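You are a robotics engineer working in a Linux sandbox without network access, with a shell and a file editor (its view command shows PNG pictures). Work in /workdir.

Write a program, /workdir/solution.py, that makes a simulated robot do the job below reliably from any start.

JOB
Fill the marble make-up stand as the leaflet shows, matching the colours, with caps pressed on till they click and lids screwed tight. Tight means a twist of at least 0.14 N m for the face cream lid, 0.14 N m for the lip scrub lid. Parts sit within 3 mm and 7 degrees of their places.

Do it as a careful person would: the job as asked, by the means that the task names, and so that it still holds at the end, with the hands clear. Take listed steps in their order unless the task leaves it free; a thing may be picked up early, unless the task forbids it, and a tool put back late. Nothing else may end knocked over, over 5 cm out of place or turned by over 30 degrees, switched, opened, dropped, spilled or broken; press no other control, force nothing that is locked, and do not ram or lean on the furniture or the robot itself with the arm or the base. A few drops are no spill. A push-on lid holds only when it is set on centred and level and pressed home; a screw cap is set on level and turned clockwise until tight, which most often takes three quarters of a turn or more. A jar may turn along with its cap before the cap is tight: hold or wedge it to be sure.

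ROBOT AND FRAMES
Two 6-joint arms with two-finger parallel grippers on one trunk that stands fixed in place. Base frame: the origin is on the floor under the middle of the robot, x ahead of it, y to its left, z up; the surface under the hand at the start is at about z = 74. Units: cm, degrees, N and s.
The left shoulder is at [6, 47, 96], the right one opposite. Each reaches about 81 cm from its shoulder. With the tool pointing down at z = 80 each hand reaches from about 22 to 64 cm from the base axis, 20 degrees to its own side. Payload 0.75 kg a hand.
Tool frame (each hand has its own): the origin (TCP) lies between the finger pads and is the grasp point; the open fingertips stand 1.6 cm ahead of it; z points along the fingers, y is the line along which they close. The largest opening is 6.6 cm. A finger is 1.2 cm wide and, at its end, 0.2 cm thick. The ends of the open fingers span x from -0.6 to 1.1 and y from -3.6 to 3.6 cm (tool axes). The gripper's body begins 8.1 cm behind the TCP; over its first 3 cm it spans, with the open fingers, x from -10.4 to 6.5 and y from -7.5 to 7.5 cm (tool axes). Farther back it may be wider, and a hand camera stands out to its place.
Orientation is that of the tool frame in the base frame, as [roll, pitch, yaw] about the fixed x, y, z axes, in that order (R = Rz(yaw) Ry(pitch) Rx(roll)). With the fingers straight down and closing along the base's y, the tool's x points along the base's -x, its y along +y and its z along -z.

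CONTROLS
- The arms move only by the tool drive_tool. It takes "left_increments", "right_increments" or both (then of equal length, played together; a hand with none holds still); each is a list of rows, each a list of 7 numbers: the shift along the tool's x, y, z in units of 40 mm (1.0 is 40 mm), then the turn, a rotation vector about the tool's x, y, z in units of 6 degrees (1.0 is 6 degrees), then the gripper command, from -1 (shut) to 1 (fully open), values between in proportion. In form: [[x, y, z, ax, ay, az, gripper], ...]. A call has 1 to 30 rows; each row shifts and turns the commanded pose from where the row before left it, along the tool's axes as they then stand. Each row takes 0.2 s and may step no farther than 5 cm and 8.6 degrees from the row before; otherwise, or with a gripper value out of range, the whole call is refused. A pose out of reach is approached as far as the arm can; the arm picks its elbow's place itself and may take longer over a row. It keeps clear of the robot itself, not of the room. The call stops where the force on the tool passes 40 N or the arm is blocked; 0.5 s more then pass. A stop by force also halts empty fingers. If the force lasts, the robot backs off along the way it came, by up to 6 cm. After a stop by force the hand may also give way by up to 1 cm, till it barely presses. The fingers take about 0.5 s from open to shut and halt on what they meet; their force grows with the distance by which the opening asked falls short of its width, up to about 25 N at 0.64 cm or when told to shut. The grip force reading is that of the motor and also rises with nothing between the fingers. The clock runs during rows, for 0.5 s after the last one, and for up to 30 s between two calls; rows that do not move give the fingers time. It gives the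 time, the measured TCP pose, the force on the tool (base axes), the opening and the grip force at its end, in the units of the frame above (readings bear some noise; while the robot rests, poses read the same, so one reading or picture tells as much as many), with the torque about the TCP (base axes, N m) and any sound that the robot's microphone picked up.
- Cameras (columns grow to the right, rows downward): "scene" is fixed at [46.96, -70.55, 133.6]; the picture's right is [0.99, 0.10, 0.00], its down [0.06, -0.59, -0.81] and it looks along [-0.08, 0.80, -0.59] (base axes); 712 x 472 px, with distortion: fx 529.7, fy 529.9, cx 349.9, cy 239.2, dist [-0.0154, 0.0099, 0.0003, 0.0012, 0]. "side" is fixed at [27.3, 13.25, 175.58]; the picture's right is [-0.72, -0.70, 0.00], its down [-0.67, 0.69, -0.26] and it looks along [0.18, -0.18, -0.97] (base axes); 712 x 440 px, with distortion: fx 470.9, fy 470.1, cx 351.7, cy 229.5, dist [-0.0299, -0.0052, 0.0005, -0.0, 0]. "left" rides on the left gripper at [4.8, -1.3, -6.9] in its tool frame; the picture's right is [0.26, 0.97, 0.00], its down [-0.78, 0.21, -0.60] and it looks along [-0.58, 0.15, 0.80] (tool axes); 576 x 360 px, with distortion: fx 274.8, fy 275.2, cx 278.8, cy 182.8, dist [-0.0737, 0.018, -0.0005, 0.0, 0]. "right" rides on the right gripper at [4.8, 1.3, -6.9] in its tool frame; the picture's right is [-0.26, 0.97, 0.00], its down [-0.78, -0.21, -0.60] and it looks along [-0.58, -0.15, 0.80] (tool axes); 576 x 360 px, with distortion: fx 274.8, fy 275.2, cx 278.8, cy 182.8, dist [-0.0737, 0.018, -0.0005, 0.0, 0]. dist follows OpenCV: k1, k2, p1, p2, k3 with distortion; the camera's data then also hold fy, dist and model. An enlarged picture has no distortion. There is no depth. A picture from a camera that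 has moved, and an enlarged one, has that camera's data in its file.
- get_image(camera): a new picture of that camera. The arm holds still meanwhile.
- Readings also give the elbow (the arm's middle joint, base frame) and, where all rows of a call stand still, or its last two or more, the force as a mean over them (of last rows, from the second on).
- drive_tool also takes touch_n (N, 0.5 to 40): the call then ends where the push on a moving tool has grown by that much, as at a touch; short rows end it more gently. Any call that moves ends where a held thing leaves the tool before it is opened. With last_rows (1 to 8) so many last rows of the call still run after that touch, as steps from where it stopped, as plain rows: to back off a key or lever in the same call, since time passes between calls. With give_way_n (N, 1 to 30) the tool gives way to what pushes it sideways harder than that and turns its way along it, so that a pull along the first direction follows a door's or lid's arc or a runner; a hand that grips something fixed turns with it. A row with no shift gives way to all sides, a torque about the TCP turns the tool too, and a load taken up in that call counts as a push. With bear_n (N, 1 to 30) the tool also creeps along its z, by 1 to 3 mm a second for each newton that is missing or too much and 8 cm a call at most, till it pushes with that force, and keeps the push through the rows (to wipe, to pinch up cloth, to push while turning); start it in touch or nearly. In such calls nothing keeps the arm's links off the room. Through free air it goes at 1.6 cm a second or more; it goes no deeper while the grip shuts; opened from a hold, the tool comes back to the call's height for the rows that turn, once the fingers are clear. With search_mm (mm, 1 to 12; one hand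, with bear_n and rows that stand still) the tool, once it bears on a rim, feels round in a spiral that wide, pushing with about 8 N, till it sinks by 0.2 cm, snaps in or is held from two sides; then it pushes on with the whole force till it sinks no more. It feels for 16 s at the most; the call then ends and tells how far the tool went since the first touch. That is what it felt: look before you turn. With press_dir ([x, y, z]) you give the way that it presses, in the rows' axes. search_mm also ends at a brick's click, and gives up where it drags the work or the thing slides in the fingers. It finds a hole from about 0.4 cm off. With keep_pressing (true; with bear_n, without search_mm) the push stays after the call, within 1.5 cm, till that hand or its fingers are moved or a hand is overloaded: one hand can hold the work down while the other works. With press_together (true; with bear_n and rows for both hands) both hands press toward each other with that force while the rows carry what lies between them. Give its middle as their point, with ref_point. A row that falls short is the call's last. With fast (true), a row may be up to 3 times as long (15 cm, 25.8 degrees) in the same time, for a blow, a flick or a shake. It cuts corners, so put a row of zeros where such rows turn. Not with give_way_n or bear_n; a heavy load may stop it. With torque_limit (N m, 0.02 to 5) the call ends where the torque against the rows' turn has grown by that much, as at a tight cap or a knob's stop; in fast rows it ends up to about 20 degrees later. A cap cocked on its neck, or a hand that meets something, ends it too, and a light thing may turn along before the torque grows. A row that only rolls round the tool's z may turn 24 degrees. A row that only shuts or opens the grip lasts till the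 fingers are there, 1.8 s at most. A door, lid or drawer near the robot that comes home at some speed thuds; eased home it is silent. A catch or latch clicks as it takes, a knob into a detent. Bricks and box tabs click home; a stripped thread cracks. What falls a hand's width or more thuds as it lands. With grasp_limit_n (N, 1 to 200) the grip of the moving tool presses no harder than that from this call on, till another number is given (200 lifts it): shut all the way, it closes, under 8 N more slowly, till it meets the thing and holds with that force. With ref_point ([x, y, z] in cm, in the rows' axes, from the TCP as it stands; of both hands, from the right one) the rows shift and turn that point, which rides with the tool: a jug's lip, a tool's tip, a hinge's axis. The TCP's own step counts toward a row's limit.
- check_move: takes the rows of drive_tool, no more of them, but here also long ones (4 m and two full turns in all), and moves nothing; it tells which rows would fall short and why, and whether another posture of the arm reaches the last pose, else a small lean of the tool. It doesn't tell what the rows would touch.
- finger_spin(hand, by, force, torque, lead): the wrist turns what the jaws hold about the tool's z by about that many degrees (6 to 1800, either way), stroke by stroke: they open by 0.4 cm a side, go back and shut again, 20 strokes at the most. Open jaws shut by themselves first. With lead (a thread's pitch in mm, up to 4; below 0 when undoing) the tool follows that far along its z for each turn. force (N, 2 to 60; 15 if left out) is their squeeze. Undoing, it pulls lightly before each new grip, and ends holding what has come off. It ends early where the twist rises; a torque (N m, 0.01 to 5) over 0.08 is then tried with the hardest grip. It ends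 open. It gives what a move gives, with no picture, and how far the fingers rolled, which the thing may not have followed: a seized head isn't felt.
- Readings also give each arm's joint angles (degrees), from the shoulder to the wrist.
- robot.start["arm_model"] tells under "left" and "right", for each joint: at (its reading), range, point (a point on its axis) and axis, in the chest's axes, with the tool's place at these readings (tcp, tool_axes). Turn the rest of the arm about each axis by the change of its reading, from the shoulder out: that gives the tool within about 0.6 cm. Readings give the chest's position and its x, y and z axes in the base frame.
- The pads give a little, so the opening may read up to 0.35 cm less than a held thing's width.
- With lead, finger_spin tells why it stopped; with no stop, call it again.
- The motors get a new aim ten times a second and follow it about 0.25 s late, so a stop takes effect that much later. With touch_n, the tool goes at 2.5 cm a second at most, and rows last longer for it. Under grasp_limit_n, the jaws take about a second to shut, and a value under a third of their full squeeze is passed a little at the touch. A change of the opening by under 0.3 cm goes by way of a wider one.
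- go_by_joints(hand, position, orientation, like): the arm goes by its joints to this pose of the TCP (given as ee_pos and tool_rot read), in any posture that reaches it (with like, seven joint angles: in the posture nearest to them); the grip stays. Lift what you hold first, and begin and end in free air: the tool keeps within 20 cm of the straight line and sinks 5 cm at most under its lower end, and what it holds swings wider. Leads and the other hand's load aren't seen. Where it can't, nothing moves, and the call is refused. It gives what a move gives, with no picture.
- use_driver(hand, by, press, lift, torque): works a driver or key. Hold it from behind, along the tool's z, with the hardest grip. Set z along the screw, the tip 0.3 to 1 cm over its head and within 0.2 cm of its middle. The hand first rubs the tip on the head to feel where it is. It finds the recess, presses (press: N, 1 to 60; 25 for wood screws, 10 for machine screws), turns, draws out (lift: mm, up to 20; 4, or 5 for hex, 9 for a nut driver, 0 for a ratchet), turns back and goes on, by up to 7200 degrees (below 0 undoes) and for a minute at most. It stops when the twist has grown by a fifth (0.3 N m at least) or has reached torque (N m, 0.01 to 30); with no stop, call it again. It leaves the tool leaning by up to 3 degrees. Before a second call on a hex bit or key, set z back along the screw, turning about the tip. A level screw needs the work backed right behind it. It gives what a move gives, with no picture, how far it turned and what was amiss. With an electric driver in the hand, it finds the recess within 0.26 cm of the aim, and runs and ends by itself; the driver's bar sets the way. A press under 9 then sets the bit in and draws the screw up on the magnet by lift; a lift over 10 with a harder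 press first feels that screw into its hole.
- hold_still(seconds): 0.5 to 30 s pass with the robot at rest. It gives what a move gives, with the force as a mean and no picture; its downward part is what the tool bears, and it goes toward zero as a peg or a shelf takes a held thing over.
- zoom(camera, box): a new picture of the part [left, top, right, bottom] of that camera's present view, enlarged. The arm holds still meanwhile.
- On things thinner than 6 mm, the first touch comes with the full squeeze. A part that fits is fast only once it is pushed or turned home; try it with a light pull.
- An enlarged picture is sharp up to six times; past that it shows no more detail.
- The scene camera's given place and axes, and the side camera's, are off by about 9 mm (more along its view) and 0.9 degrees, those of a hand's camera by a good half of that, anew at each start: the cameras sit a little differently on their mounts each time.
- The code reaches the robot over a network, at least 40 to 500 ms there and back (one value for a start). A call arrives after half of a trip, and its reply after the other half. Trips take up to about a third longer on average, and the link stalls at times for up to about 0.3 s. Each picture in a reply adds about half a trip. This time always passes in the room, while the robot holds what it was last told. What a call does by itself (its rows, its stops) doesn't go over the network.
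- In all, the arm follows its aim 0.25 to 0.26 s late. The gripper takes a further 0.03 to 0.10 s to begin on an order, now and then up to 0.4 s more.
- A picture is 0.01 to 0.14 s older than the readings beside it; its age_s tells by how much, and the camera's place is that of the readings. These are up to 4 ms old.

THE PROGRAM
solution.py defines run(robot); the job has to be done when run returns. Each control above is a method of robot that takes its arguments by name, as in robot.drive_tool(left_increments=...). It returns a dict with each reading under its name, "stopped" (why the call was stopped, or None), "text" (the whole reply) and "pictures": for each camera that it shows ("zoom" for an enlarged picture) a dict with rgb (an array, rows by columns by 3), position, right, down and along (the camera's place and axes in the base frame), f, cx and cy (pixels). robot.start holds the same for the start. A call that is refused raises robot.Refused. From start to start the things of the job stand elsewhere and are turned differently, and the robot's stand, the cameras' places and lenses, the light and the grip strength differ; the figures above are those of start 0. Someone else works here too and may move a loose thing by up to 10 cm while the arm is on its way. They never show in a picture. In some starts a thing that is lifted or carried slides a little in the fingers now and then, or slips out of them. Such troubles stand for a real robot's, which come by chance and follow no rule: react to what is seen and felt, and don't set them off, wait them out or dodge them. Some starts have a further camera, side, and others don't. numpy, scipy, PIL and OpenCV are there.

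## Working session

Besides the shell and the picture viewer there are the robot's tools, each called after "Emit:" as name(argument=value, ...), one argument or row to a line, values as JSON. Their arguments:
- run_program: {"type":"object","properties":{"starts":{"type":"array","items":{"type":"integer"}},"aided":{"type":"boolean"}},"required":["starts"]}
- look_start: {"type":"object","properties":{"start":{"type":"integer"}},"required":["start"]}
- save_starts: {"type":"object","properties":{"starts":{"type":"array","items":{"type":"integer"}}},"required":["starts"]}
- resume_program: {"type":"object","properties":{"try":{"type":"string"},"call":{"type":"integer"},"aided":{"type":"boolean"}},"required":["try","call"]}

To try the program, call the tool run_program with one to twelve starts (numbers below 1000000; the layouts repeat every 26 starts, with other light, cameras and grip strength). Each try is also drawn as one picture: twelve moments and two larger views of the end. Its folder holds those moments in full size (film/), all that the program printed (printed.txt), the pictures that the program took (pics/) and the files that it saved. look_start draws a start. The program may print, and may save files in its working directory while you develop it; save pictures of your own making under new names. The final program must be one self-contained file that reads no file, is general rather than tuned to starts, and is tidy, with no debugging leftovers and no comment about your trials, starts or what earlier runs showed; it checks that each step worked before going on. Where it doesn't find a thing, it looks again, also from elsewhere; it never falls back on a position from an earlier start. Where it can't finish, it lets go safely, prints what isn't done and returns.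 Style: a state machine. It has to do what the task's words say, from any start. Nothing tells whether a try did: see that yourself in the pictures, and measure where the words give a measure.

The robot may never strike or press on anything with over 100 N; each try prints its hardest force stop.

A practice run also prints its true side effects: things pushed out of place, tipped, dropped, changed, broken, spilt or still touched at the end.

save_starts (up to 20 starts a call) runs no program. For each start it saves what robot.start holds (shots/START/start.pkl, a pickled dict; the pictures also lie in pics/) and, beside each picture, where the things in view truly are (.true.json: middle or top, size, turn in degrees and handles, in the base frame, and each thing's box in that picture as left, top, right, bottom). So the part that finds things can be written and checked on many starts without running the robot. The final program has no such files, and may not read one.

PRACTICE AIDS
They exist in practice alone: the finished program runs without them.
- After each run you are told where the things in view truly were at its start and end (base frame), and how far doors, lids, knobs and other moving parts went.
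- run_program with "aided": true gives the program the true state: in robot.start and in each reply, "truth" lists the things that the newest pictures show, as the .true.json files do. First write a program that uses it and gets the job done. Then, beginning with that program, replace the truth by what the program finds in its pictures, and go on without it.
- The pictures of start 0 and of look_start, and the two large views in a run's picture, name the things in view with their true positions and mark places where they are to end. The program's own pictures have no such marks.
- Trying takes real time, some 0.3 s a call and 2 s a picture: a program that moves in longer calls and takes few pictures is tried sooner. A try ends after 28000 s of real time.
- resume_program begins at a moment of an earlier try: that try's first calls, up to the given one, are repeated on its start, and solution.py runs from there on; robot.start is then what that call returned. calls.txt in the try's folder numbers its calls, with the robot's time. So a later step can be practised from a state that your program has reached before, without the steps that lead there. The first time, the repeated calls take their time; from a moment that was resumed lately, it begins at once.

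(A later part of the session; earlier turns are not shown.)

```bash
cd /workdir && cat src/00_head.py src/20_shapes.py src/40_kinematics.py src/50_arm.py
```

```text
import itertools
import math
from collections import namedtuple
from enum import Enum, auto

import cv2
import numpy as np
from numpy import radians
from numpy.linalg import norm
from scipy.optimize import least_squares, lsq_linear
from scipy.spatial import cKDTree
from scipy.spatial.transform import Rotation

cv2.setNumThreads(1)


class Trouble(Exception):
    """A step didn't work out."""


# -------------------------------------------------------------------- shapes
# A shape is a list of convex pieces, each a cloud of points in the frame of
# the thing: origin in the middle of its foot, z up. Lengths are in cm. A flat
# piece has a face, which is the direction from which it can be seen.

Piece = namedtuple("Piece", "colour points face edges_above")
ALL_EDGES, NO_EDGES = -math.inf, math.inf

TABLE_Z = 74.0
STAND_HALF = (13.5, 7.5)
STAND_HEIGHT = 3.0
STICK_COLOURS = ("red", "orange", "pink", "purple", "brown")
POT_COLOURS = ("teal", "yellow")


def lathe(colour, profile, edges_above=ALL_EDGES, face=None, sides=48):
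    a = np.linspace(0, 2 * np.pi, sides, endpoint=False)
    rings = [np.c_[r * np.cos(a), r * np.sin(a), np.full(sides, z)] for r, z in profile]
    return Piece(colour, np.vstack(rings), face, edges_above)


def rounded_box(colour, half, height, radius):
    points = []
    for k in range(4):
        corner = rot_z(k * np.pi / 2)
        for a in np.linspace(0, np.pi / 2, 5):
            for b in np.linspace(0, np.pi / 2, 4):
                x, y = half - radius + radius * np.cos(b) * np.array([np.cos(a), np.sin(a)])
                rise = radius * (1 - np.sin(b))
                points += [corner @ [x, y, rise], corner @ [x, y, height - rise]]
    return Piece(colour, np.array(points), None, ALL_EDGES)


def label(colour, u, v, width, depth):
    corners = [(u + i * width / 2, v + j * depth / 2, STAND_HEIGHT) for i in (-1, 1) for j in (-1, 1)]
    return Piece(colour, np.array(corners), UP, ALL_EDGES)


def shape_of(kind, colour):
    glossy = "glossy " + colour
    if kind == "lipstick":
        return [lathe(glossy, [(0.94, 0), (1, 0.06), (1, 3.1), (0.9, 3.2)]),
                lathe("gold", [(0.74, 3.2), (0.74, 5.2)], NO_EDGES),
                lathe(colour, [(0.58, 5.3), (0.58, 5.55), (0.45, 6.07), (0.15, 6.28)])]
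    if kind == "cap":
        return [lathe(glossy, [(1, 0), (1, 3.7), (0.9, 3.8)])]
    if kind == "pot":
        strip = np.array([(2.1, y, z) for y in (-1.72, 1.72) for z in (1.57, 2.55)])
        sides = [rot_z(k * np.pi / 2) for k in range(4)]
        return [rounded_box(colour, 2.1, 2.9, 0.3),
                lathe(colour, [(1.48, 2.9), (1.48, 3.55), (1.35, 3.7)]),
                lathe("grey", [(1.29, 3.71)], face=UP),
                *(Piece("printed grey", strip @ R.T, R[:, 0], NO_EDGES) for R in sides)]
    if kind == "lid":
        return [lathe(colour, [(1.95, 0), (1.95, 1.38), (1.86, 1.48)])]
    return [lathe("black", [(0.98, 0), (1.08, 0.1), (1.08, 3.7)]),
            lathe("gold", [(1.15, 3.7), (1.15, 4.9)], NO_EDGES),
            lathe("brown", [(1.05, 4.9), (1.5, 6.2), (1.65, 7.1), (1.42, 7.8), (0.3, 8.1)])]


# The stand's places from left to right, seen from the robot: the lipsticks'
# holes and the pots' pockets, each with a coloured label in front of it.
Place = namedtuple("Place", "kind spot label_spot label_size colours")
PLACES = [Place("lipstick", (u, 4.0), (u, 1.6), (2.6, 1.3), STICK_COLOURS) for u in (-10, -5, 0, 5, 10)]
PLACES += [Place("pot", (u, -3.2), (u, -6.4), (4.0, 1.0), POT_COLOURS) for u in (-7.5, 7.5)]
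BRUSH_SPOT = (0.0, -3.2)


def stand_shape(colours):
    corners = [(i * STAND_HALF[0], j * STAND_HALF[1], z) for i in (-1, 1) for j in (-1, 1) for z in (0, STAND_HEIGHT)]
    labels = [label(c, *place.label_spot, *place.label_size) for c, place in zip(colours, PLACES) if c]
    return labels + [Piece("grey", np.array(corners), None, STAND_HEIGHT - 0.01)]


# A finger's sections: z, the span of x, and the span of y beyond half the opening.
FINGER = [(1.46, -0.105, 0.88, 0.0, 0.17), (-3.0, -1.72, 1.77, 0.45, 2.15), (-6.0, -3.0, 3.0, 0.7, 3.4),
          (-8.1, -3.0, 3.0, 0.7, 3.4)]


def finger_shape(opening):
    pieces = []
    for side in (1, -1):
        rings = [[(x, side * (opening / 2 + y), z) for x in (x0, x1) for y in (y0, y1)]
                 for z, x0, x1, y0, y1 in FINGER]
        pieces.append(Piece("black", np.array(rings[0] + rings[1]), None, -2.7))
        pieces.append(Piece("black", np.array(rings[1] + rings[2]), None, NO_EDGES))
    return pieces


# ---------------------------------------------------------------- kinematics
# Joints: base yaw, shoulder, elbow, forearm roll, wrist pitch, wrist roll.

UPPER_ARM, FOREARM, HAND = math.hypot(30, 5.955), 30.0, 19.97
ELBOW_SET = math.atan2(5.955, 30)
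JOINT_LOW = radians([-150, -90, 24, -150, 12, -165])
JOINT_HIGH = radians([150, 67, 165, 150, 120, 165])


def forward(shoulder, q):
    turret = rot_z(q[0])
    forearm = turret @ rot_y(q[1] + q[2])
    wrist = shoulder + turret @ rot_y(q[1] + ELBOW_SET)[:, 2] * UPPER_ARM + forearm[:, 2] * FOREARM
    R = forearm @ rot_z(q[3]) @ rot_y(q[4]) @ rot_z(q[5])
    return frame(R, wrist + HAND * R[:, 2])


def backward(shoulder, T):
    """Joint angles for a tool pose; out of reach, the arm comes out straight."""
    w = T[:3, 3] - HAND * T[:3, 2] - shoulder
    span = norm(w)
    bend = math.acos(min(1.0, (span ** 2 - UPPER_ARM ** 2 - FOREARM ** 2) / (2 * UPPER_ARM * FOREARM)))
    upper = math.acos(w[2] / span) - math.atan2(FOREARM * math.sin(bend), UPPER_ARM + FOREARM * math.cos(bend))
    yaw = heading(w)
    M = (rot_z(yaw) @ rot_y(upper + bend)).T @ T[:3, :3]
    return np.array([yaw, upper - ELBOW_SET, bend + ELBOW_SET, math.atan2(M[1, 2], M[0, 2]),
                     math.acos(np.clip(M[2, 2], -1, 1)), math.atan2(M[2, 1], -M[2, 0])])


def gravity_load(q):
    """The weight's torque on each joint, as a share of the largest."""
    upper, fore = math.sin(q[1] + ELBOW_SET), math.sin(q[1] + q[2])
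    wrist = rot_y(q[1] + q[2]) @ rot_z(q[3])
    hand = wrist @ rot_y(q[4])[:, 2]
    return np.array([0, 0.82 * upper + 0.45 * fore + 0.09 * hand[0], 0.9 * fore + 0.18 * hand[0],
                     -fore * hand[1], wrist[1, 1] * hand[0] - wrist[0, 1] * hand[1], 0])


def joint_margin(q):
    """Degrees to the nearest end of the joints' working ranges."""
    return math.degrees(min((q - JOINT_LOW).min(), (JOINT_HIGH - q).min()))


def tool_axes(azimuth, tilt):
    """Fingers that point down, tilted towards an azimuth, and close level."""
    return rot_z(azimuth) @ rot_y(-tilt) @ np.diag([-1.0, 1.0, -1.0])


def read_pose(reply, side):
    R = Rotation.from_euler("xyz", reply[side + "_tool_rot"], degrees=True).as_matrix()
    return frame(R, reply[side + "_ee_pos"])


# ---------------------------------------------------------------------- arms

# What the readings may be off by: the joints' zeros, their sag under the arm's
# weight, the shoulder's place and the hand camera's seat.
ERROR_SIGMA = np.r_[[0.03] * 6, [0.007] * 4, [0.1] * 3, 0.5, 0.5, 1.0, [0.01] * 3]
# How far the command must lead a joint before friction lets it follow.
PLAY = radians([0.22, 0.65, 0.08, 0, 0, 0])
# How freely each joint may be used for steering.
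STEERING = radians([1, 0.15, 0.4, 1, 1, 1])
FREE_PUSH = 4.5     # friction alone reads as up to this upward force
# Degrees of the elbow: nearly straight, the arm reads its friction as a great force.
LEAST_ELBOW, EASY_ELBOW = 23, 33
ASTRAY = radians(12)
WIDEST = 6.6
WHOLE_PICTURE = (0, 0, 576, 360)
SIGHT = rot_y(radians(-16)) @ UP


class Arm:
    """An arm: its readings, where its hand truly is, and how to move it."""

    def __init__(self, robot, side):
        self.robot, self.side = robot, side
        self.sign = 1 if side == "left" else -1
        self.shoulder = np.add(robot.start["chest position"], robot.start["arm_model"][side]["point"][1])
        picture = robot.start["pictures"][side]
        self.seat = inverse(read_pose(robot.start, side)) @ camera_frame(picture)
        self.focal, self.principal = 0.97 * picture["f"], np.array([picture["cx"], picture["cy"]])
        self.errors = np.zeros(len(ERROR_SIGMA))
        self.base = np.eye(4)
        self.gain = np.ones(3)
        self.lag, self.strain = np.zeros(6), np.zeros(6)
        self.grip = WIDEST
        self.heard = ""
        self.read(robot.start)

    def read(self, reply):
        self.reply = reply
        self.q = backward(self.shoulder, read_pose(reply, self.side))
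        self.opening = reply[self.side + "_opening"]
        self.push = reply[self.side + "_contact_force"][2]
        self.roll_torque = -read_pose(reply, self.side)[:3, 2] @ reply[self.side + "_torque"]
        self.wrist_flipped = reply[self.side + "_joint angles"][5] < 0

    def pose_at(self, q, errors=None):
        e = self.errors if errors is None else errors
        return self.base @ forward(self.shoulder + e[10:13], q + e[:6] + np.r_[0, e[6:10], 0] * gravity_load(q))

    def mount(self, errors=None):
        return self.seat @ twist((self.errors if errors is None else errors)[13:19])

    def joints_for(self, T):
        e = self.errors
        q = backward(self.shoulder + e[10:13], inverse(self.base) @ T) - e[:6]
        return q - np.r_[0, e[6:10], 0] * gravity_load(q)

    def margin(self, T):
        return joint_margin(self.joints_for(T))

    def elbow_at(self, T):
        return math.degrees(self.joints_for(T)[2])

    def within_reach(self, T):
        """The pose, if need be with the fingers tilted outwards so that the elbow stays bent."""
        axis = rot_z(self.bearing(T[:3, 3]))[:, 1]
        poses = [turned(T, rot_vec(-radians(degrees) * axis), T[:3, 3]) for degrees in range(30)]
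        return next((pose for pose in poses if self.elbow_at(pose) > EASY_ELBOW), T)

    def links(self, q):
        """Points along the upper arm and the forearm."""
        elbow = self.shoulder + (rot_z(q[0]) @ rot_y(q[1] + ELBOW_SET))[:, 2] * UPPER_ARM
        wrist = apply(self.pose_at(q), -HAND * UP)
        return np.vstack([np.linspace(self.shoulder, elbow, 7), np.linspace(elbow, wrist, 7)])

    @property
    def pose(self):
        return self.pose_at(self.q)

    def bearing(self, point):
        return heading(point - self.shoulder)

    def gaze(self, target, swing, tilt, distance, roll=0.0):
        """The tool pose that shows a point clear of the fingers. Angles in degrees."""
        azimuth = self.bearing(target) + self.sign * radians(swing)
        R = tool_axes(azimuth, radians(tilt)) @ rot_z(self.sign * radians(roll))
        return frame(R, target - R @ (SIGHT * distance + self.seat[:3, 3]))

    def reachable_gaze(self, target, swing, tilt, distance, roll=0.0, lowest=TABLE_Z + 14):
        """The gaze nearest to the one asked for that the arm can take up, high enough over the table."""
        changes = itertools.product((0, 5, 10, 15, 20, 30, 40), (0, 3, 6, 10, 15), (1, 0.6, 0.3))
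        for more_tilt, farther, share in sorted(changes, key=lambda c: c[0] + 2 * c[1] - 30 * c[2]):
            T = self.gaze(target, swing * share, min(tilt + more_tilt, 55), distance + farther, roll)
            if self.margin(T) > 2 and T[2, 3] > lowest:
                return T
        return None

    def box_around(self, point, radius):
        """The part of the picture that shows so many cm around a point."""
        local = apply(inverse(self.pose @ self.mount()), point)
        size = np.array(WHOLE_PICTURE[2:]) / 2
        half = size * np.clip(self.focal * radius / local[2] / size[1], 0.2, 1)
        middle = np.clip(self.principal + self.focal * local[:2] / local[2], half, 2 * size - half)
        return (*(middle - half), *(middle + half))

    def look(self, box=WHOLE_PICTURE):
        picture = self.robot.zoom(camera=self.side, box=[float(b) for b in box])["pictures"]["zoom"]
        view = View(picture, self.gain)
        self.gain = view.gain
        view.q = backward(self.shoulder, camera_frame(picture) @ inverse(self.seat))
        view.opening = self.opening
        self.register(view)
        return view

    def register(self, view):
        """Gives a view of this hand's camera its place, and masks the fingers out."""
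        view.tool = self.pose_at(view.q)
        view.pose = view.tool @ self.mount()
        fingers = view.cover(finger_shape(view.opening), inverse(self.mount()), grow=int(view.f / 90))
        view.clear = 1 - fingers

    def drive(self, path, still=0):
        """Leads the arm through joint readings, with each command ahead by the joints' play."""
        before, T = self.q, forward(self.shoulder, self.q + self.lag)
        grip = float(np.clip(2 * self.grip / WIDEST - 1, -1, 1))
        rows = []
        for q in path:
            self.lag = np.where(np.abs(q - before) > 1e-4, np.sign(q - before) * PLAY, self.lag)
            before, aim = q, forward(self.shoulder, q + self.lag)
            whole = untwist(inverse(T) @ aim)
            for left in range(int(max(norm(whole[:3]) / 4.5, norm(whole[3:]) / radians(8))) + 1, 0, -1):
                step = untwist(inverse(T) @ aim) / left
                rows.append([*map(float, step[:3] / 4), *map(float, np.degrees(step[3:]) / 6), grip])
                T = T @ twist(step)
        rows += [[0.0] * 6 + [grip]] * still
        for i in range(0, len(rows), 30):
            reply = self.robot.drive_tool(**{self.side + "_increments": rows[i:i + 30]})
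            self.read(reply)
            self.heard += str(reply.get("heard", ""))
            if reply["stopped"]:
                self.lag, self.strain = np.zeros(6), np.zeros(6)
                raise Trouble(reply["stopped"])
        if path and np.abs(self.q - path[-1]).max() > ASTRAY:
            self.lag, self.strain = np.zeros(6), np.zeros(6)
            raise Trouble("the arm doesn't get there")

    def unflip(self, T):
        """Goes to a pose in the usual posture, with the wrist bent the usual way."""
        q = self.joints_for(T)
        T, (yaw, shoulder, elbow, forearm, pitch, roll) = forward(self.shoulder, q), np.degrees(q).tolist()
        position, turn = T[:3, 3].tolist(), Rotation.from_matrix(T[:3, :3]).as_euler("xyz", degrees=True).tolist()
        like = [-self.sign * yaw, shoulder, 0.0, elbow, -self.sign * forearm, pitch, -self.sign * roll]
        self.read(self.robot.go_by_joints(hand=self.side, position=position, orientation=turn, like=like))
        self.lag = np.zeros(6)

    def travel(self, T):
        """Moves by the joints, on a way that doesn't sag below its ends."""
        start, goal = self.pose, self.joints_for(T)
        turn = np.degrees(np.abs(goal - self.q).max())
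        count = int(max(norm(T[:3, 3] - start[:3, 3]) / 2.2, turn / 2.6)) + 2
        path = []
        for share in (1 - np.cos(np.linspace(0, np.pi, count + 1)[1:])) / 2:
            P = self.pose_at(self.q + share * (goal - self.q))
            P[2, 3] = max(P[2, 3], start[2, 3] + share * (T[2, 3] - start[2, 3]))
            path.append(self.joints_for(P))
        self.drive(path)

    def slide(self, T):
        """Moves in a straight line."""
        start = self.pose
        move = untwist(inverse(start) @ T)
        count = int(max(norm(move[:3]), np.degrees(norm(move[3:])) / 4)) + 1
        self.drive([self.joints_for(between(start, T, (i + 1) / count)) for i in range(count)])

    def swing(self, centre, degrees):
        """Turns the hand about the vertical through a point."""
        start, count = self.pose, int(abs(degrees) / 4) + 1
        angles = np.linspace(0, radians(degrees), count + 1)[1:]
        self.drive([self.joints_for(turned(start, rot_z(a), centre)) for a in angles], still=1)

    def jacobian(self, point):
        """How a point of the hand shifts, and how the hand turns, with each joint."""
        P = self.pose
        moved = [self.pose_at(self.q + 1e-4 * e) for e in np.eye(6)]
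        changes = [np.r_[apply(M, point) - apply(P, point), vec_rot(M[:3, :3] @ P[:3, :3].T)] for M in moved]
        return np.array(changes).T / 1e-4

    def nudge(self, T, point, drop, slack=0.0):
        """One step down, which also steers a point of the hand over its place in the pose T.

        The shoulder has much play, so it is never turned back; the wrist makes up for it."""
        J, miss = self.jacobian(point), -self.offset(T, point)[:2]
        miss *= 0.55 * np.clip(1 - slack / (norm(miss) + 1e-9), 0, 1)
        turn = 0.5 * vec_rot(T[:3, :3] @ self.pose[:3, :3].T)
        weights = 1 / np.r_[0.01, 0.01, 0.03, [radians(0.5)] * 3]
        plain = np.linalg.solve(J, [0, 0, -drop, 0, 0, 0])
        damping = 1 / STEERING
        low = np.r_[-np.inf, 0, [-np.inf] * 4]
        step = lsq_linear(np.vstack([J * weights[:, None], np.diag(damping)]),
                          np.r_[np.r_[miss, -drop, turn] * weights, plain * damping], (low, np.inf)).x
        aim = self.q + step
        self.drive([aim - step / 2, aim])
        self.strain = (self.strain + aim - self.q) * (self.push > FREE_PUSH)

    def offset(self, T, point):
        return apply(self.pose, point) - apply(T, point)

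    def lower(self, T, point, height=0.0, force=6.5, slack=0.0):
        """Steps down till a point of the hand is so high over its place in T, or till the hand bears with a force."""
        for _ in range(70):
            left = self.offset(T, point)[2] - height
            if left < 0.1:
                return True
            if self.push > force:
                break
            self.nudge(T, point, min(0.3, 0.75 * left), slack)
        return False

    def centre(self, T, point, within, lowest):
        """Steers sideways, till the point is well over its place or has sunk too low for that."""
        for _ in range(6):
            d = self.offset(T, point)
            if norm(d[:2]) < within or d[2] < lowest:
                break
            self.nudge(T, point, 0.0)

    def ease_off(self):
        """Takes back what the command has run ahead of a hand that bears on something."""
        if self.strain.any():
            self.drive([self.q - share * self.strain for share in (0.3, 0.6, 0.8)])
        self.strain = np.zeros(6)

    def open_to(self, width):
        self.grip = width
        self.drive([], still=5)

    def holds_something(self):
        return self.grip == 0 and self.opening > 0.5

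    def clicked(self):
        return "snap" in self.heard or "click" in self.heard
```

```bash
cd /workdir && cat src/60_scene.py src/65_sighting.py; cat dev.py build.sh; ls runs/022_start14 runs/022_start14/pics | head -80
```

```text
# ----------------------------------------------------------------- the scene

# Where the fingers take a part: the height of their pads, its width there, how
# far they open for it, and the degrees between the sides they can come from.
Grip = namedtuple("Grip", "height width opening pitch")
# A kind of part: its height, the radius of its foot and of its widest place,
# the height of its foot in the stand or on its base, how far it goes down from
# the first touch to there, and its grips; the second is for when it has fallen.
Kind = namedtuple("Kind", "height foot radius seat entry grips")
KINDS = {
    "lipstick": Kind(6.3, 1.0, 1.0, 1.5, 1.5, [Grip(4.5, 1.48, 3.0, 10), Grip(1.5, 2.0, 3.4, 10)]),
    "cap": Kind(3.8, 1.0, 1.0, 3.2, 3.1, [Grip(2.7, 2.0, 3.4, 10), Grip(1.1, 2.0, 3.4, 10)]),
    "pot": Kind(3.7, 2.1, 2.85, 1.8, 1.2, [Grip(2.6, 4.2, 5.6, 90), Grip(1.2, 4.2, 5.6, 90)]),
    "lid": Kind(1.5, 1.95, 1.95, 2.9, 0.8, [Grip(1.15, 3.9, 5.2, 10), Grip(0.35, 3.9, 5.2, 10)]),
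    "brush": Kind(8.1, 1.1, 1.65, 1.4, 1.6, [Grip(7.3, 3.3, 4.8, 10), Grip(3.0, 2.16, 3.6, 10)]),
}
STEPS = tuple(KINDS)
BASES = {"cap": "lipstick", "lid": "pot"}
LEAFLET_HALF, LEAFLET_LEAN = 21.0, radians(30)
WORK_AREA = ((22, 85), (-58, 58))
MOST_TROUBLES = 12
LIKE_ENOUGH = 0.5
UNEVEN = 0.13       # the shades in an open end differ by more than this share


class Part:
    def __init__(self, kind, colour):
        self.kind, self.colour = kind, colour
        self.name = "brush" if kind == "brush" else f"{colour} {kind}"
        self.size = KINDS[kind]
        self.whole = self.shape = shape_of(kind, colour)
        self.pose = self.base = None
        self.last = np.array([45.0, 0.0, TABLE_Z])
        self.placed = self.doubtful = False
        self.decoys, self.shunned = [], []
        self.right_way = 0.0
        self.troubles = self.losses = self.searches = self.parkings = 0

    @property
    def wanted(self):
        """Whether it is still to be put in its place, and worth another try."""
        return not self.placed and self.troubles < MOST_TROUBLES

    @property
    def fallen(self):
        return lean(self.pose) > 15

    @property
    def grips(self):
        return self.size.grips if self.fallen else self.size.grips[:1]

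    def middle(self, pose=None):
        return apply(self.pose if pose is None else pose, UP * self.size.height / 2)

    def heights(self, pose):
        """The z of its lowest and of its highest point."""
        z = apply(pose, np.vstack([piece.points for piece in self.whole]))[:, 2]
        return z.min(), z.max()

    def resting(self, R, spot):
        """The pose in which it rests, turned so, with its middle over a spot."""
        pose = frame(R, spot - R[:, 2] * self.size.height / 2)
        return shifted(pose, UP * (spot[2] - self.heights(pose)[0]))

    def laid(self, spot, yaw):
        return self.resting(rot_z(yaw) @ rot_y(radians(85.3 if self.kind == "brush" else 90)), spot)

    def flipped(self, pose):
        return self.levelled(pose @ frame(rot_y(np.pi), UP * self.size.height))

    def stances(self, fallen):
        """Groups of like poses in which it may rest. Caps and lids have the same outline either way up."""
        upright = [standing(0, 0, 0, yaw) for yaw in radians([0, 22, 45, 67] if self.kind == "pot" else [0])]
        if not fallen:
            return [upright]
        yaws = radians(range(0, 180 if self.base else 360, 15))
        groups = [upright] + [[self.laid(np.zeros(3), yaw) for yaw in some] for some in yaws.reshape(-1, 6)]
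        return groups + [[self.flipped(pose) for pose in upright]] * (self.kind == "pot")

    def levelled(self, pose):
        """The same pose to the eye; where it leans much, with its y as level as can be."""
        if plumb(pose):
            return pose
        spin = heading(-pose[2, :2])
        if self.kind == "pot":
            spin -= wrap(spin, np.pi / 2)
        return pose @ frame(rot_z(spin))

    def seen_in(self, view, pose, slimmer=0.0):
        return squeezed(inverse(view.pose) @ pose, slimmer)

    def gloss(self):
        """The sigma of the share by which the part may look too slim."""
        return 0.04 if self.kind in ("lipstick", "cap", "brush") else 0.01

    def sunk(self, depth):
        """What shows of the part when it stands so deep in a hole."""
        return [piece._replace(points=np.maximum(piece.points, (-9, -9, depth)),
                               edges_above=max(piece.edges_above, depth + 0.01)) for piece in self.whole]


class Scene:
    """What is known of the table: the stand, the leaflet behind it and the parts."""

    def __init__(self):
        self.stand = self.leaflet = self.colours = None
        self.parts = [Part(kind, c) for kind in ("lipstick", "cap") for c in STICK_COLOURS]
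        self.parts += [Part(kind, c) for kind in ("pot", "lid") for c in POT_COLOURS]
        self.parts.append(Part("brush", "brown"))
        for part, other in itertools.permutations(self.parts, 2):
            if (other.kind, other.colour) == (BASES.get(part.kind), part.colour):
                part.base = other

    def goal_of(self, part):
        if part.base:
            under = part.base.pose if part.base.placed else self.goal_of(part.base)
            return under @ standing(0, 0, part.size.seat)
        spot = BRUSH_SPOT if part.kind == "brush" else PLACES[self.colours.index(part.colour)].spot
        return self.stand @ standing(*spot, part.size.seat)

    def known(self, *without):
        return [part for part in self.parts if part.pose is not None and part not in without]

    def note(self, part, pose, placed=False):
        part.pose, part.placed = pose, placed
        if pose is not None:
            part.last = pose[:3, 3]
        part.shape = part.sunk(part.size.entry) if placed and not part.base else part.whole

    def move_stand(self, stand):
        for part in self.parts:
            if part.placed:
                part.pose = stand @ inverse(self.stand) @ part.pose
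        self.stand = stand

    def over_stand(self, points, margin=0.0):
        local = apply(inverse(self.stand), points)
        return np.all(np.abs(local[..., :2]) < np.add(STAND_HALF, margin), axis=-1)

    def on_free_table(self, points):
        (x0, x1), (y0, y1) = WORK_AREA
        x, y = points[..., 0], points[..., 1]
        local = apply(inverse(self.leaflet), points)
        behind = (np.abs(local[..., 0]) < LEAFLET_HALF) & (local[..., 1] > 0)
        return (x > x0) & (x < x1) & (y > y0) & (y < y1) & ~behind & ~self.over_stand(points)

    def find_leaflet(self, views):
        """Finds the leaflet's lower edge: table in front of it, paper behind."""
        (x0, x1), (y0, y1) = WORK_AREA
        x, y = np.meshgrid(np.arange(x0, x1 + 10, 0.5), np.arange(y0, y1, 0.5))
        grid = np.stack([x, y, np.full_like(x, TABLE_Z)], axis=-1)
        paper, count = np.zeros_like(x), np.full_like(x, 0.3)
        for view in views:
            local = apply(inverse(view.pose), grid)
            uv = view.project(local)
            seen = view.inside(uv) * (local[..., 2] > 1) * sample(view.clear, uv)
            paper += seen * (view.share_at("grey", uv) - view.share_at("table", uv))
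            count += seen
        paper = np.where(self.over_stand(grid, 3.5), -1, paper / count)
        along = np.linspace(-LEAFLET_HALF, LEAFLET_HALF, 29)
        strips = np.array([[(u, v, 0) for u in along] for v in (0.6, 1.5, -0.6, -1.5)])
        best = (-np.inf, None)
        for yaw in radians(np.arange(-125, -54, 2)):
            points = grid[::2, ::2].reshape(-1, 1, 3) + (strips @ rot_z(yaw).T).reshape(-1, 3)
            values = sample(paper, (points[..., :2] - (x0, y0)) / 0.5).reshape(-1, 2, 2 * len(along)).mean(axis=2)
            scores = values[:, 0] - values[:, 1]
            k = scores.argmax()
            if scores[k] > best[0]:
                best = (scores[k], frame(rot_z(yaw), grid[::2, ::2].reshape(-1, 3)[k]))
        self.leaflet = best[1]

    def find_stand(self, view):
        """Finds the stand anew, wherever it has been pushed."""
        found, guess = match_labels(view, [[colour] for colour in self.colours])
        if len(found) < 4:
            return False

        def moved(x):
            return guess @ standing(x[0], x[1], 0, x[2])
        item = (view, stand_shape(self.colours), lambda x: inverse(view.pose) @ moved(x), self.bare(view))
        fit = fit_contours([item], [0.5, 0.5, 0.05], (8, 5, 3))
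        if fit.share > 0.5:
            self.move_stand(moved(fit.x))
        return fit.share > 0.5

    def bare(self, view, *without):
        """The pixels that show none of the known parts."""
        clear = view.clear
        for part in self.known(*without):
            clear = clear * (1 - view.cover(part.shape, inverse(view.pose) @ part.pose, grow=4))
        return clear

    def strange(self, view, *without):
        """The pixels that show neither known parts nor the stand's labels."""
        labels = stand_shape(self.colours)[:-1]
        return self.bare(view, *without) * (1 - view.cover(labels, inverse(view.pose) @ self.stand, grow=2))

    def clear_for(self, view, part, pose):
        """The pixels in which nothing known can hide the part."""
        clear, eye = view.clear, view.pose[:3, 3]
        distance = norm((part.middle(pose) - eye)[:2])
        for other in self.known(part):
            if norm((other.middle() - eye)[:2]) < distance - 1.5 or (other.base is part and other.placed):
                clear = clear * (1 - view.cover(other.shape, inverse(view.pose) @ other.pose, grow=2))
        if part.base and part.base.placed and norm((pose - self.goal_of(part))[:3, 3]) < 1:
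            # A cap or lid can't be told from its base of the same colour.
            under = view.cover(part.base.shape, inverse(view.pose) @ part.base.pose, grow=3)
            clear = clear * (1 - under * (1 - view.cover(part.shape, inverse(view.pose) @ pose)))
        beside, seen_from = apply(inverse(self.stand), [part.middle(pose), eye])[:, :2] / STAND_HALF
        outside = np.abs(beside) > 1
        if outside.any() and np.all((np.sign(beside) * seen_from < 1)[outside]):
            clear = clear * (1 - view.cover(stand_shape(self.colours)[-1:], inverse(view.pose) @ self.stand, grow=2))
        return clear

    def likeness(self, views, part, pose, masks=None):
        """How well the views show a part in a pose; None where they can't tell."""
        masks = masks or [view.clear for view in views]
        marks = np.array([v.likeness(part.shape, part.seen_in(v, pose), mask) for v, mask in zip(views, masks)])
        weights = np.sqrt(marks[:, 1]) * (0.3 + marks[:, 0])
        return float(np.average(marks[:, 0], weights=weights)) if weights.any() else None

    def shown(self, views, part, pose):
        """The likeness of a part in a pose, apart from what is hidden."""
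        return self.likeness(views, part, pose, [self.clear_for(view, part, pose) for view in views])

    def refine(self, views, part, pose, across, upright=0.08, tipping=1e-4):
        """Fits a part's pose; the sigmas tell how far it may be off."""
        middle = part.middle(pose)

        def moved(x):
            return shifted(turned(pose, rot_vec(x[3:6]), middle), x[:3])
        items = [(v, part.shape, lambda x, v=v: part.seen_in(v, moved(x), x[6]), self.clear_for(v, part, pose))
                 for v in views]
        scale = max(v.f / norm(middle - v.pose[:3, 3]) for v in views)
        reach = int(np.clip(max(across, upright) * scale, 4, 24))
        sigma = [across, across, upright, tipping, tipping, 0.25, part.gloss()]
        return part.levelled(moved(fit_contours(items, sigma, (reach, reach // 2 + 1, 3)).x))

    def guesses(self, view, part, clear, fallen):
        """Poses in which a part may rest behind the patches of its colour, each with its likeness."""
        shares = {"lipstick": (0.25, 0.5, 0.9), "cap": (0.5, 0.9), "pot": (0.3, 0.6), "lid": (0.6,), "brush": (0.85,)}
        floors = [(TABLE_Z, self.on_free_table)] + [(TABLE_Z + STAND_HEIGHT, self.over_stand)] * fallen
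        blobs = zip(*view.blobs(part.colour, clear))
        for (pixel, size), (level, borne), stances in itertools.product(blobs, floors, part.stances(fallen)):
            tries = []
            for stance, share in itertools.product(stances, shares[part.kind]):
                anchor = apply(stance, UP * share * part.size.height)
                (point,), (area,) = view.on_level(pixel, level + anchor[2])
                pose = shifted(stance, point - anchor)
                if (0.4 if fallen else 0.15) * part.size.foot ** 2 < size * area < 80 and borne(part.middle(pose)):
                    tries.append((self.likeness([view], part, pose) or 0, pose))
            mark, pose = max(tries, key=lambda guess: guess[0], default=(0, None))
            if mark > 0.27:
                yield mark, pose

    def offers(self, views, part, masks, fallen=False):
        """The poses in which the views may show a part, each with its likeness."""
        guesses = [(mark, pose, view) for view, mask in zip(views, masks)
                   for mark, pose in self.guesses(view, part, mask, fallen)]
        tried = []
        for _, pose, view in sorted(guesses, key=lambda guess: -guess[0]):
            ends = apply(pose, [(0, 0, 0), UP * part.size.height])
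            if len(tried) < (30 if fallen else 5) and all(norm(ends - other) > 1.4 for other in tried):
                tried.append(ends)
                pose = self.refine([view], part, pose, 1.0)
                if self.apart(part, pose):
                    yield self.shown(views, part, pose) or 0, pose

    def apart(self, part, pose):
        return all(norm((part.middle(pose) - other.middle())[:2]) > 0.8 * (part.size.foot + other.size.foot)
                   for other in self.known(part))

    def spot(self, views, fallen=False):
        """Looks in the views for the parts whose places aren't known."""
        DEBUG.keep(self, views)
        masks = [self.strange(view) for view in views]
        offers = [(mark, pose, part) for part in self.parts if part.pose is None
                  for mark, pose in self.offers(views, part, masks, fallen)
                  if mark > LIKE_ENOUGH and all(norm(part.middle(pose) - decoy) > 2.5 for decoy in part.decoys)]
        for mark, pose, part in sorted(offers, key=lambda offer: -offer[0]):
            if part.pose is None and self.apart(part, pose):
                best = [view for view in views if (self.shown([view], part, pose) or 0) > LIKE_ENOUGH]
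                self.note(part, self.refine(best or views, part, pose, 0.4))
                part.doubtful, part.right_way = fallen, 0.0
                DEBUG.found(self, part, mark)

    def study(self, views, part):
        """The pose in which close views from several sides show a part, if they do."""
        def mark(pose):
            return self.shown(views, part, pose) or 0
        if not views:
            return None
        near = [lathe(None, [(6, -3), (6, 4)])], frame(p=part.middle())
        masks = [self.strange(view, part) * view.cover(near[0], inverse(view.pose) @ near[1]) for view in views]
        offers = self.offers(views, part, masks, fallen=True)
        poses = [pose for _, pose in sorted(offers, key=lambda offer: -offer[0])[:5]] + [part.pose]
        poses = [self.refine(views, part, pose, 0.5) for pose in poses]
        poses = sorted((pose for pose in poses if self.apart(part, pose)), key=mark, reverse=True)
        if not poses:
            return None
        pose = poses[0]
        for free in poses[:3]:
            for _ in range(3):
                free = self.refine(views, part, free, 0.6, 0.6, 0.3)
            if mark(free) > mark(pose) + 0.06:
                pose = free
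        if part.base and pose[:3, 2] @ part.pose[:3, 2] < 0:
            pose = part.flipped(pose)
        DEBUG.studied(self, views, part, pose, mark(pose), mark(poses[0]))
        return pose if mark(pose) > LIKE_ENOUGH else None

    def confirm(self, views, part, least=LIKE_ENOUGH):
        """Refines a part's pose, or notes it as lost where the views show it no longer; tells which."""
        pose = self.refine(views, part, part.pose, 0.6)
        mark = self.shown(views, part, pose)
        DEBUG.seen(views[0], part, pose, mark)
        if mark is not None and mark < least * (1 if part.losses < 2 else 0.8):
            part.losses += 1
            self.note(part, None)
        elif mark is not None:
            self.note(part, pose)
        return part.pose is not None

    def review(self, views, part):
        """Looks at the loose neighbours of a part that may have knocked against them."""
        for other in self.known(part):
            if not other.placed and norm(other.middle() - part.middle()) < 12:
                self.confirm(views, other)

    def closed(self, view, part, pose):
        """Whether the top of a cap or lid in this pose looks closed (up to 1) or open (down to -1)."""
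        pose = self.refine([view], part, pose, 0.3, 0.3)
        x, y = np.meshgrid(*[np.linspace(-1, 1, 41)] * 2)
        face = np.stack([x * part.size.foot, y * part.size.foot, np.full_like(x, part.size.height)], axis=-1)
        uv = view.project(apply(inverse(view.pose) @ pose, face))
        seen = view.inside(uv) & (sample(self.clear_for(view, part, pose), uv) > 0.5)
        shades = np.log(np.sum(sample(cv2.GaussianBlur(view.rgb, (0, 0), 1), uv) * view.gain, axis=2) + 24)
        shifts = itertools.product(np.linspace(-0.2, 0.2, 5), repeat=2)
        discs = [np.hypot(x - a, y - b) < 0.7 for a, b in shifts]
        spreads = [unevenness(x[disc & seen], y[disc & seen], shades[disc & seen])
                   for disc in discs if seen[disc].mean() > 0.8]
        DEBUG.end(self, view, part, pose, uv, spreads)
        if not spreads or (self.shown([view], part, pose) or 0) < LIKE_ENOUGH:
            return 0.0
        return float(np.clip((UNEVEN - min(spreads)) / 0.1, -1, 1))

    def update(self, view, *without):
        """Notes loose parts that the view shows in new places, or no longer in their old ones; tells of any."""
        loose = [part for part in self.known(*without) if not part.placed]
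        marks = {part: self.shown([view], part, part.pose) for part in loose}
        gone = [part for part in loose if marks[part] is not None and marks[part] < 0.15]
        for part in gone:
            self.note(part, None)
        clear = self.strange(view)
        for part in (part for part in loose if marks[part] is None):
            for mark, pose in self.offers([view], part, [clear]):
                if mark > 0.7 and norm(pose[:3, 3] - part.pose[:3, 3]) > 2:
                    self.note(part, pose)
                    gone.append(part)
        DEBUG.updated(view, self, gone, marks)
        return bool(gone)


class Sighting:
    """A held part near its goal, seen by the holding hand's camera and by the other's.

    It measures how the part sits in the fingers, and where the stand and the part's base are."""

    def __init__(self, scene, views, part, held, base):
        self.scene, self.views, self.part, self.held, self.base = scene, views, part, held, base
        self.tool = views[0].tool
        fingers = finger_shape(views[0].opening)
        for view in views[1:]:
            view.clear = view.clear * (1 - view.cover(fingers, inverse(view.pose) @ self.tool, grow=4))
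        self.sigma = [0.15, 0.15, 0.01, 0.4, 0.05, 0.4, 0.02, 0.12, 0.05, 0.05, 0.05, 0.03, 0.03]
        self.sigma += ([0.03] * 3 + [0.0015] * 3 + [part.gloss()] * 2) * len(views)

    def stand(self, x):
        return self.scene.stand @ standing(x[0], x[1], 0, x[2])

    def slipped(self, slip):
        return frame(p=PAD) @ twist(slip) @ frame(p=-PAD) @ self.held

    def base_pose(self, x):
        seat = self.stand(x) @ inverse(self.scene.stand) @ self.base.pose
        return seat @ twist(np.r_[x[9:11], 0, x[11:13], 0])

    def items(self, k):
        """What a view shows: the stand, the held part and its base, if any."""
        scene, view, part, base = self.scene, self.views[k], self.part, self.base
        pose = self.tool @ self.held
        beside = 1 - view.cover(part.shape, inverse(view.pose) @ pose, grow=5)

        def eye(x):
            return twist(x[13 + 8 * k:19 + 8 * k]) @ inverse(view.pose)
        yield view, stand_shape(scene.colours), lambda x: eye(x) @ self.stand(x), scene.bare(view, part) * beside
        yield (view, part.shape, lambda x: squeezed(eye(x) @ self.tool @ self.slipped(x[3:9]), x[19 + 8 * k]),
               scene.clear_for(view, part, pose))
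        if base:
            yield (view, base.shape, lambda x: squeezed(eye(x) @ self.base_pose(x), x[20 + 8 * k]),
                   scene.clear_for(view, base, base.pose) * beside)

    def fit(self):
        """Fits all; tells the share of the outline that agrees for the stand, the part and the base."""
        rows = [list(self.items(k)) for k in range(len(self.views))]
        items = [item for row in rows for item in row]
        self.x = fit_contours(items, self.sigma, (14, 8, 4, 3)).x
        DEBUG.held(self, items)
        return [agreement(column, self.x) for column in zip(*rows)]

    def search(self):
        """Tries out how the part may have slid and tipped between the pads."""
        def mark(slip):
            return self.scene.likeness(self.views, self.part, self.tool @ self.slipped(slip)) or 0
        along = self.held[:3, 2]
        slips = [np.r_[along * slide + np.cross(along, (0, 1, 0)) * aside, 0, radians(tip), 0]
                 for slide in np.arange(-2.1, 1.3, 0.3) for aside in (-0.4, 0, 0.4) for tip in range(-40, 41, 8)]
        self.held = self.slipped(max(slips, key=mark))
import glob,pickle,time,json,sys
for _f in sorted(glob.glob('/workdir/src/*.py')): exec(compile(open(_f).read(),_f,'exec'))
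np.set_printoptions(precision=2,suppress=True,linewidth=170)
def pics(run,tag=None,cam=None):
    return [e for e in pickle.load(open(f'/workdir/runs/{run}/log.pkl','rb'))['log'] if e['kind']=='pic' and (tag is None or e['tag']==tag) and (cam is None or e['cam']==cam)]
def sheet(ims,out='a.png',cols=2,scale=1):
    ims=[cv2.resize(np.clip(i,0,255).astype(np.uint8),None,fx=scale,fy=scale,interpolation=cv2.INTER_AREA if scale<1 else cv2.INTER_CUBIC) for i in ims]
    h=max(i.shape[0] for i in ims);w=max(i.shape[1] for i in ims)
    W=np.zeros((h*((len(ims)+cols-1)//cols),w*cols,3),np.uint8)
    for k,i in enumerate(ims): W[k//cols*h:k//cols*h+i.shape[0],k%cols*w:k%cols*w+i.shape[1]]=i
    cv2.imwrite('/workdir/pics/'+out,W[...,::-1])
def rpy(a): return Rotation.from_euler('xyz',a,degrees=True).as_matrix()
def true_pose(e,name):
    t=[t for t in e['truth'] if t['name']==name or (name=='stand' and 'stand' in t['name'])][0]
    return standing(t['centre'][0],t['centre'][1],t['foot_top_z'][0],radians(t['yaw']))
def draw(v,shape,T,im=None,col=(0,255,0)):
    im=np.clip(v.rgb*v.gain*1.3,0,255).astype(np.uint8).copy() if im is None else im
    for p in shape:
        P=apply(T,p.points)
        if P[:,2].min()<.5: continue
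        uv,h=v.outline(P); cv2.polylines(im,[np.round(uv[h]*16).astype(np.int32)],True,col,1,cv2.LINE_AA,4)
    return im
def load_views(run,tag=None):
    log,TR=pickle.load(open(f'/workdir/runs/{run}/log.pkl','rb'))[:2];out=[]
    for e in log:
        if tag and not tag(e['tag']): continue
        v=View(e['pic'],e['gain']);v.pose,v.tool,v.opening,v.tag,v.side,v.truth=e['pose'],e['tool'],e['opening'],e['tag'],e['side'],e['truth']
        v.clear=1-v.cover(finger_shape(v.opening),inverse(e['mount']),grow=int(v.f/90)).astype(np.float32);out.append(v)
    return out,TR
def tp(T,name):
    t=[t for t in T if t['name']==name][0];return standing(t['centre'][0],t['centre'][1],t['foot_top_z'][0],radians(t['yaw']))
def kc(name):
    w=name.split()
    if 'brush' in name: return 'brush','black'
    if w[-1] in('pot','lid'): return w[-1],'teal' if w[0]=='face' else 'yellow'
    return w[-1],w[0]
PAL=dict(table=(60,80,140),grey=(200,200,200),black=(0,0,0),teal=(0,200,180),purple=(140,0,200),pink=(255,150,200),red=(255,0,0),orange=(255,140,0),brown=(110,60,20),yellow=(255,255,0))
def classes(v): return sum(v.maps[k][...,None].astype(np.float32)*np.array(c) for k,c in PAL.items())*(.5+.5*v.clear[...,None])
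PAL['dim']=(110,110,110)
def tname(p):
    pre={'teal':'face cream','yellow':'lip scrub'}
    return 'powder brush' if p.kind=='brush' else f'{pre[p.colour]} {p.kind}' if p.colour in pre else f'{p.colour} lipstick'+(' cap' if p.kind=='cap' else '')

class _D:
    def __getattr__(s,n): return lambda *a,**k: None
DEBUG=_D()
def load(path):
    d=pickle.load(open(path,'rb'));vs=[]
    for e in d['views']:
        v=View(e['pic'],e['gain']);v.pose,v.tool,v.opening,v.clear=e['pose'],e['tool'],e['opening'],e['clear'].astype(np.uint8);vs.append(v)
    sc=Scene();sc.stand,sc.leaflet,sc.colours=d['stand'],d['leaflet'],d['colours']
    for p,(pose,placed) in zip(sc.parts,d['parts']): sc.note(p,pose,placed)
    return vs,sc,d
#!/bin/bash
cd /workdir
if [ "$1" = final ]; then cat src/*.py | grep -v 'DEBUG\.' > solution.py; else cat exp/head.py src/*.py exp/debug.py "$@" > solution.py; fi
python3 -m py_compile solution.py && wc -l solution.py
runs/022_start14:
calls.txt
film
film.png
pics
printed.txt
solution.py

runs/022_start14/pics:
000_left.json
000_left.png
000_right.json
000_right.png
000_scene.json
000_scene.png
000_side.json
000_side.png
005_zoom.json
005_zoom.png
007_zoom.json
007_zoom.png
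010_zoom.json
010_zoom.png
014_zoom.json
014_zoom.png
017_zoom.json
017_zoom.png
019_zoom.json
019_zoom.png
022_zoom.json
022_zoom.png
028_zoom.json
028_zoom.png
031_zoom.json
031_zoom.png
034_zoom.json
034_zoom.png
037_zoom.json
037_zoom.png
040_zoom.json
040_zoom.png
043_zoom.json
043_zoom.png
045_zoom.json
045_zoom.png
048_zoom.json
048_zoom.png
050_zoom.json
050_zoom.png
053_zoom.json
053_zoom.png
058_zoom.json
058_zoom.png
060_zoom.json
060_zoom.png
063_zoom.json
063_zoom.png
067_zoom.json
067_zoom.png
069_zoom.json
069_zoom.png
072_zoom.json
072_zoom.png
075_zoom.json
075_zoom.png
081_zoom.json
081_zoom.png
083_zoom.json
083_zoom.png
086_zoom.json
086_zoom.png
088_zoom.json
088_zoom.png
091_zoom.json
091_zoom.png
093_zoom.json
093_zoom.png
095_zoom.json
095_zoom.png
098_zoom.json
```

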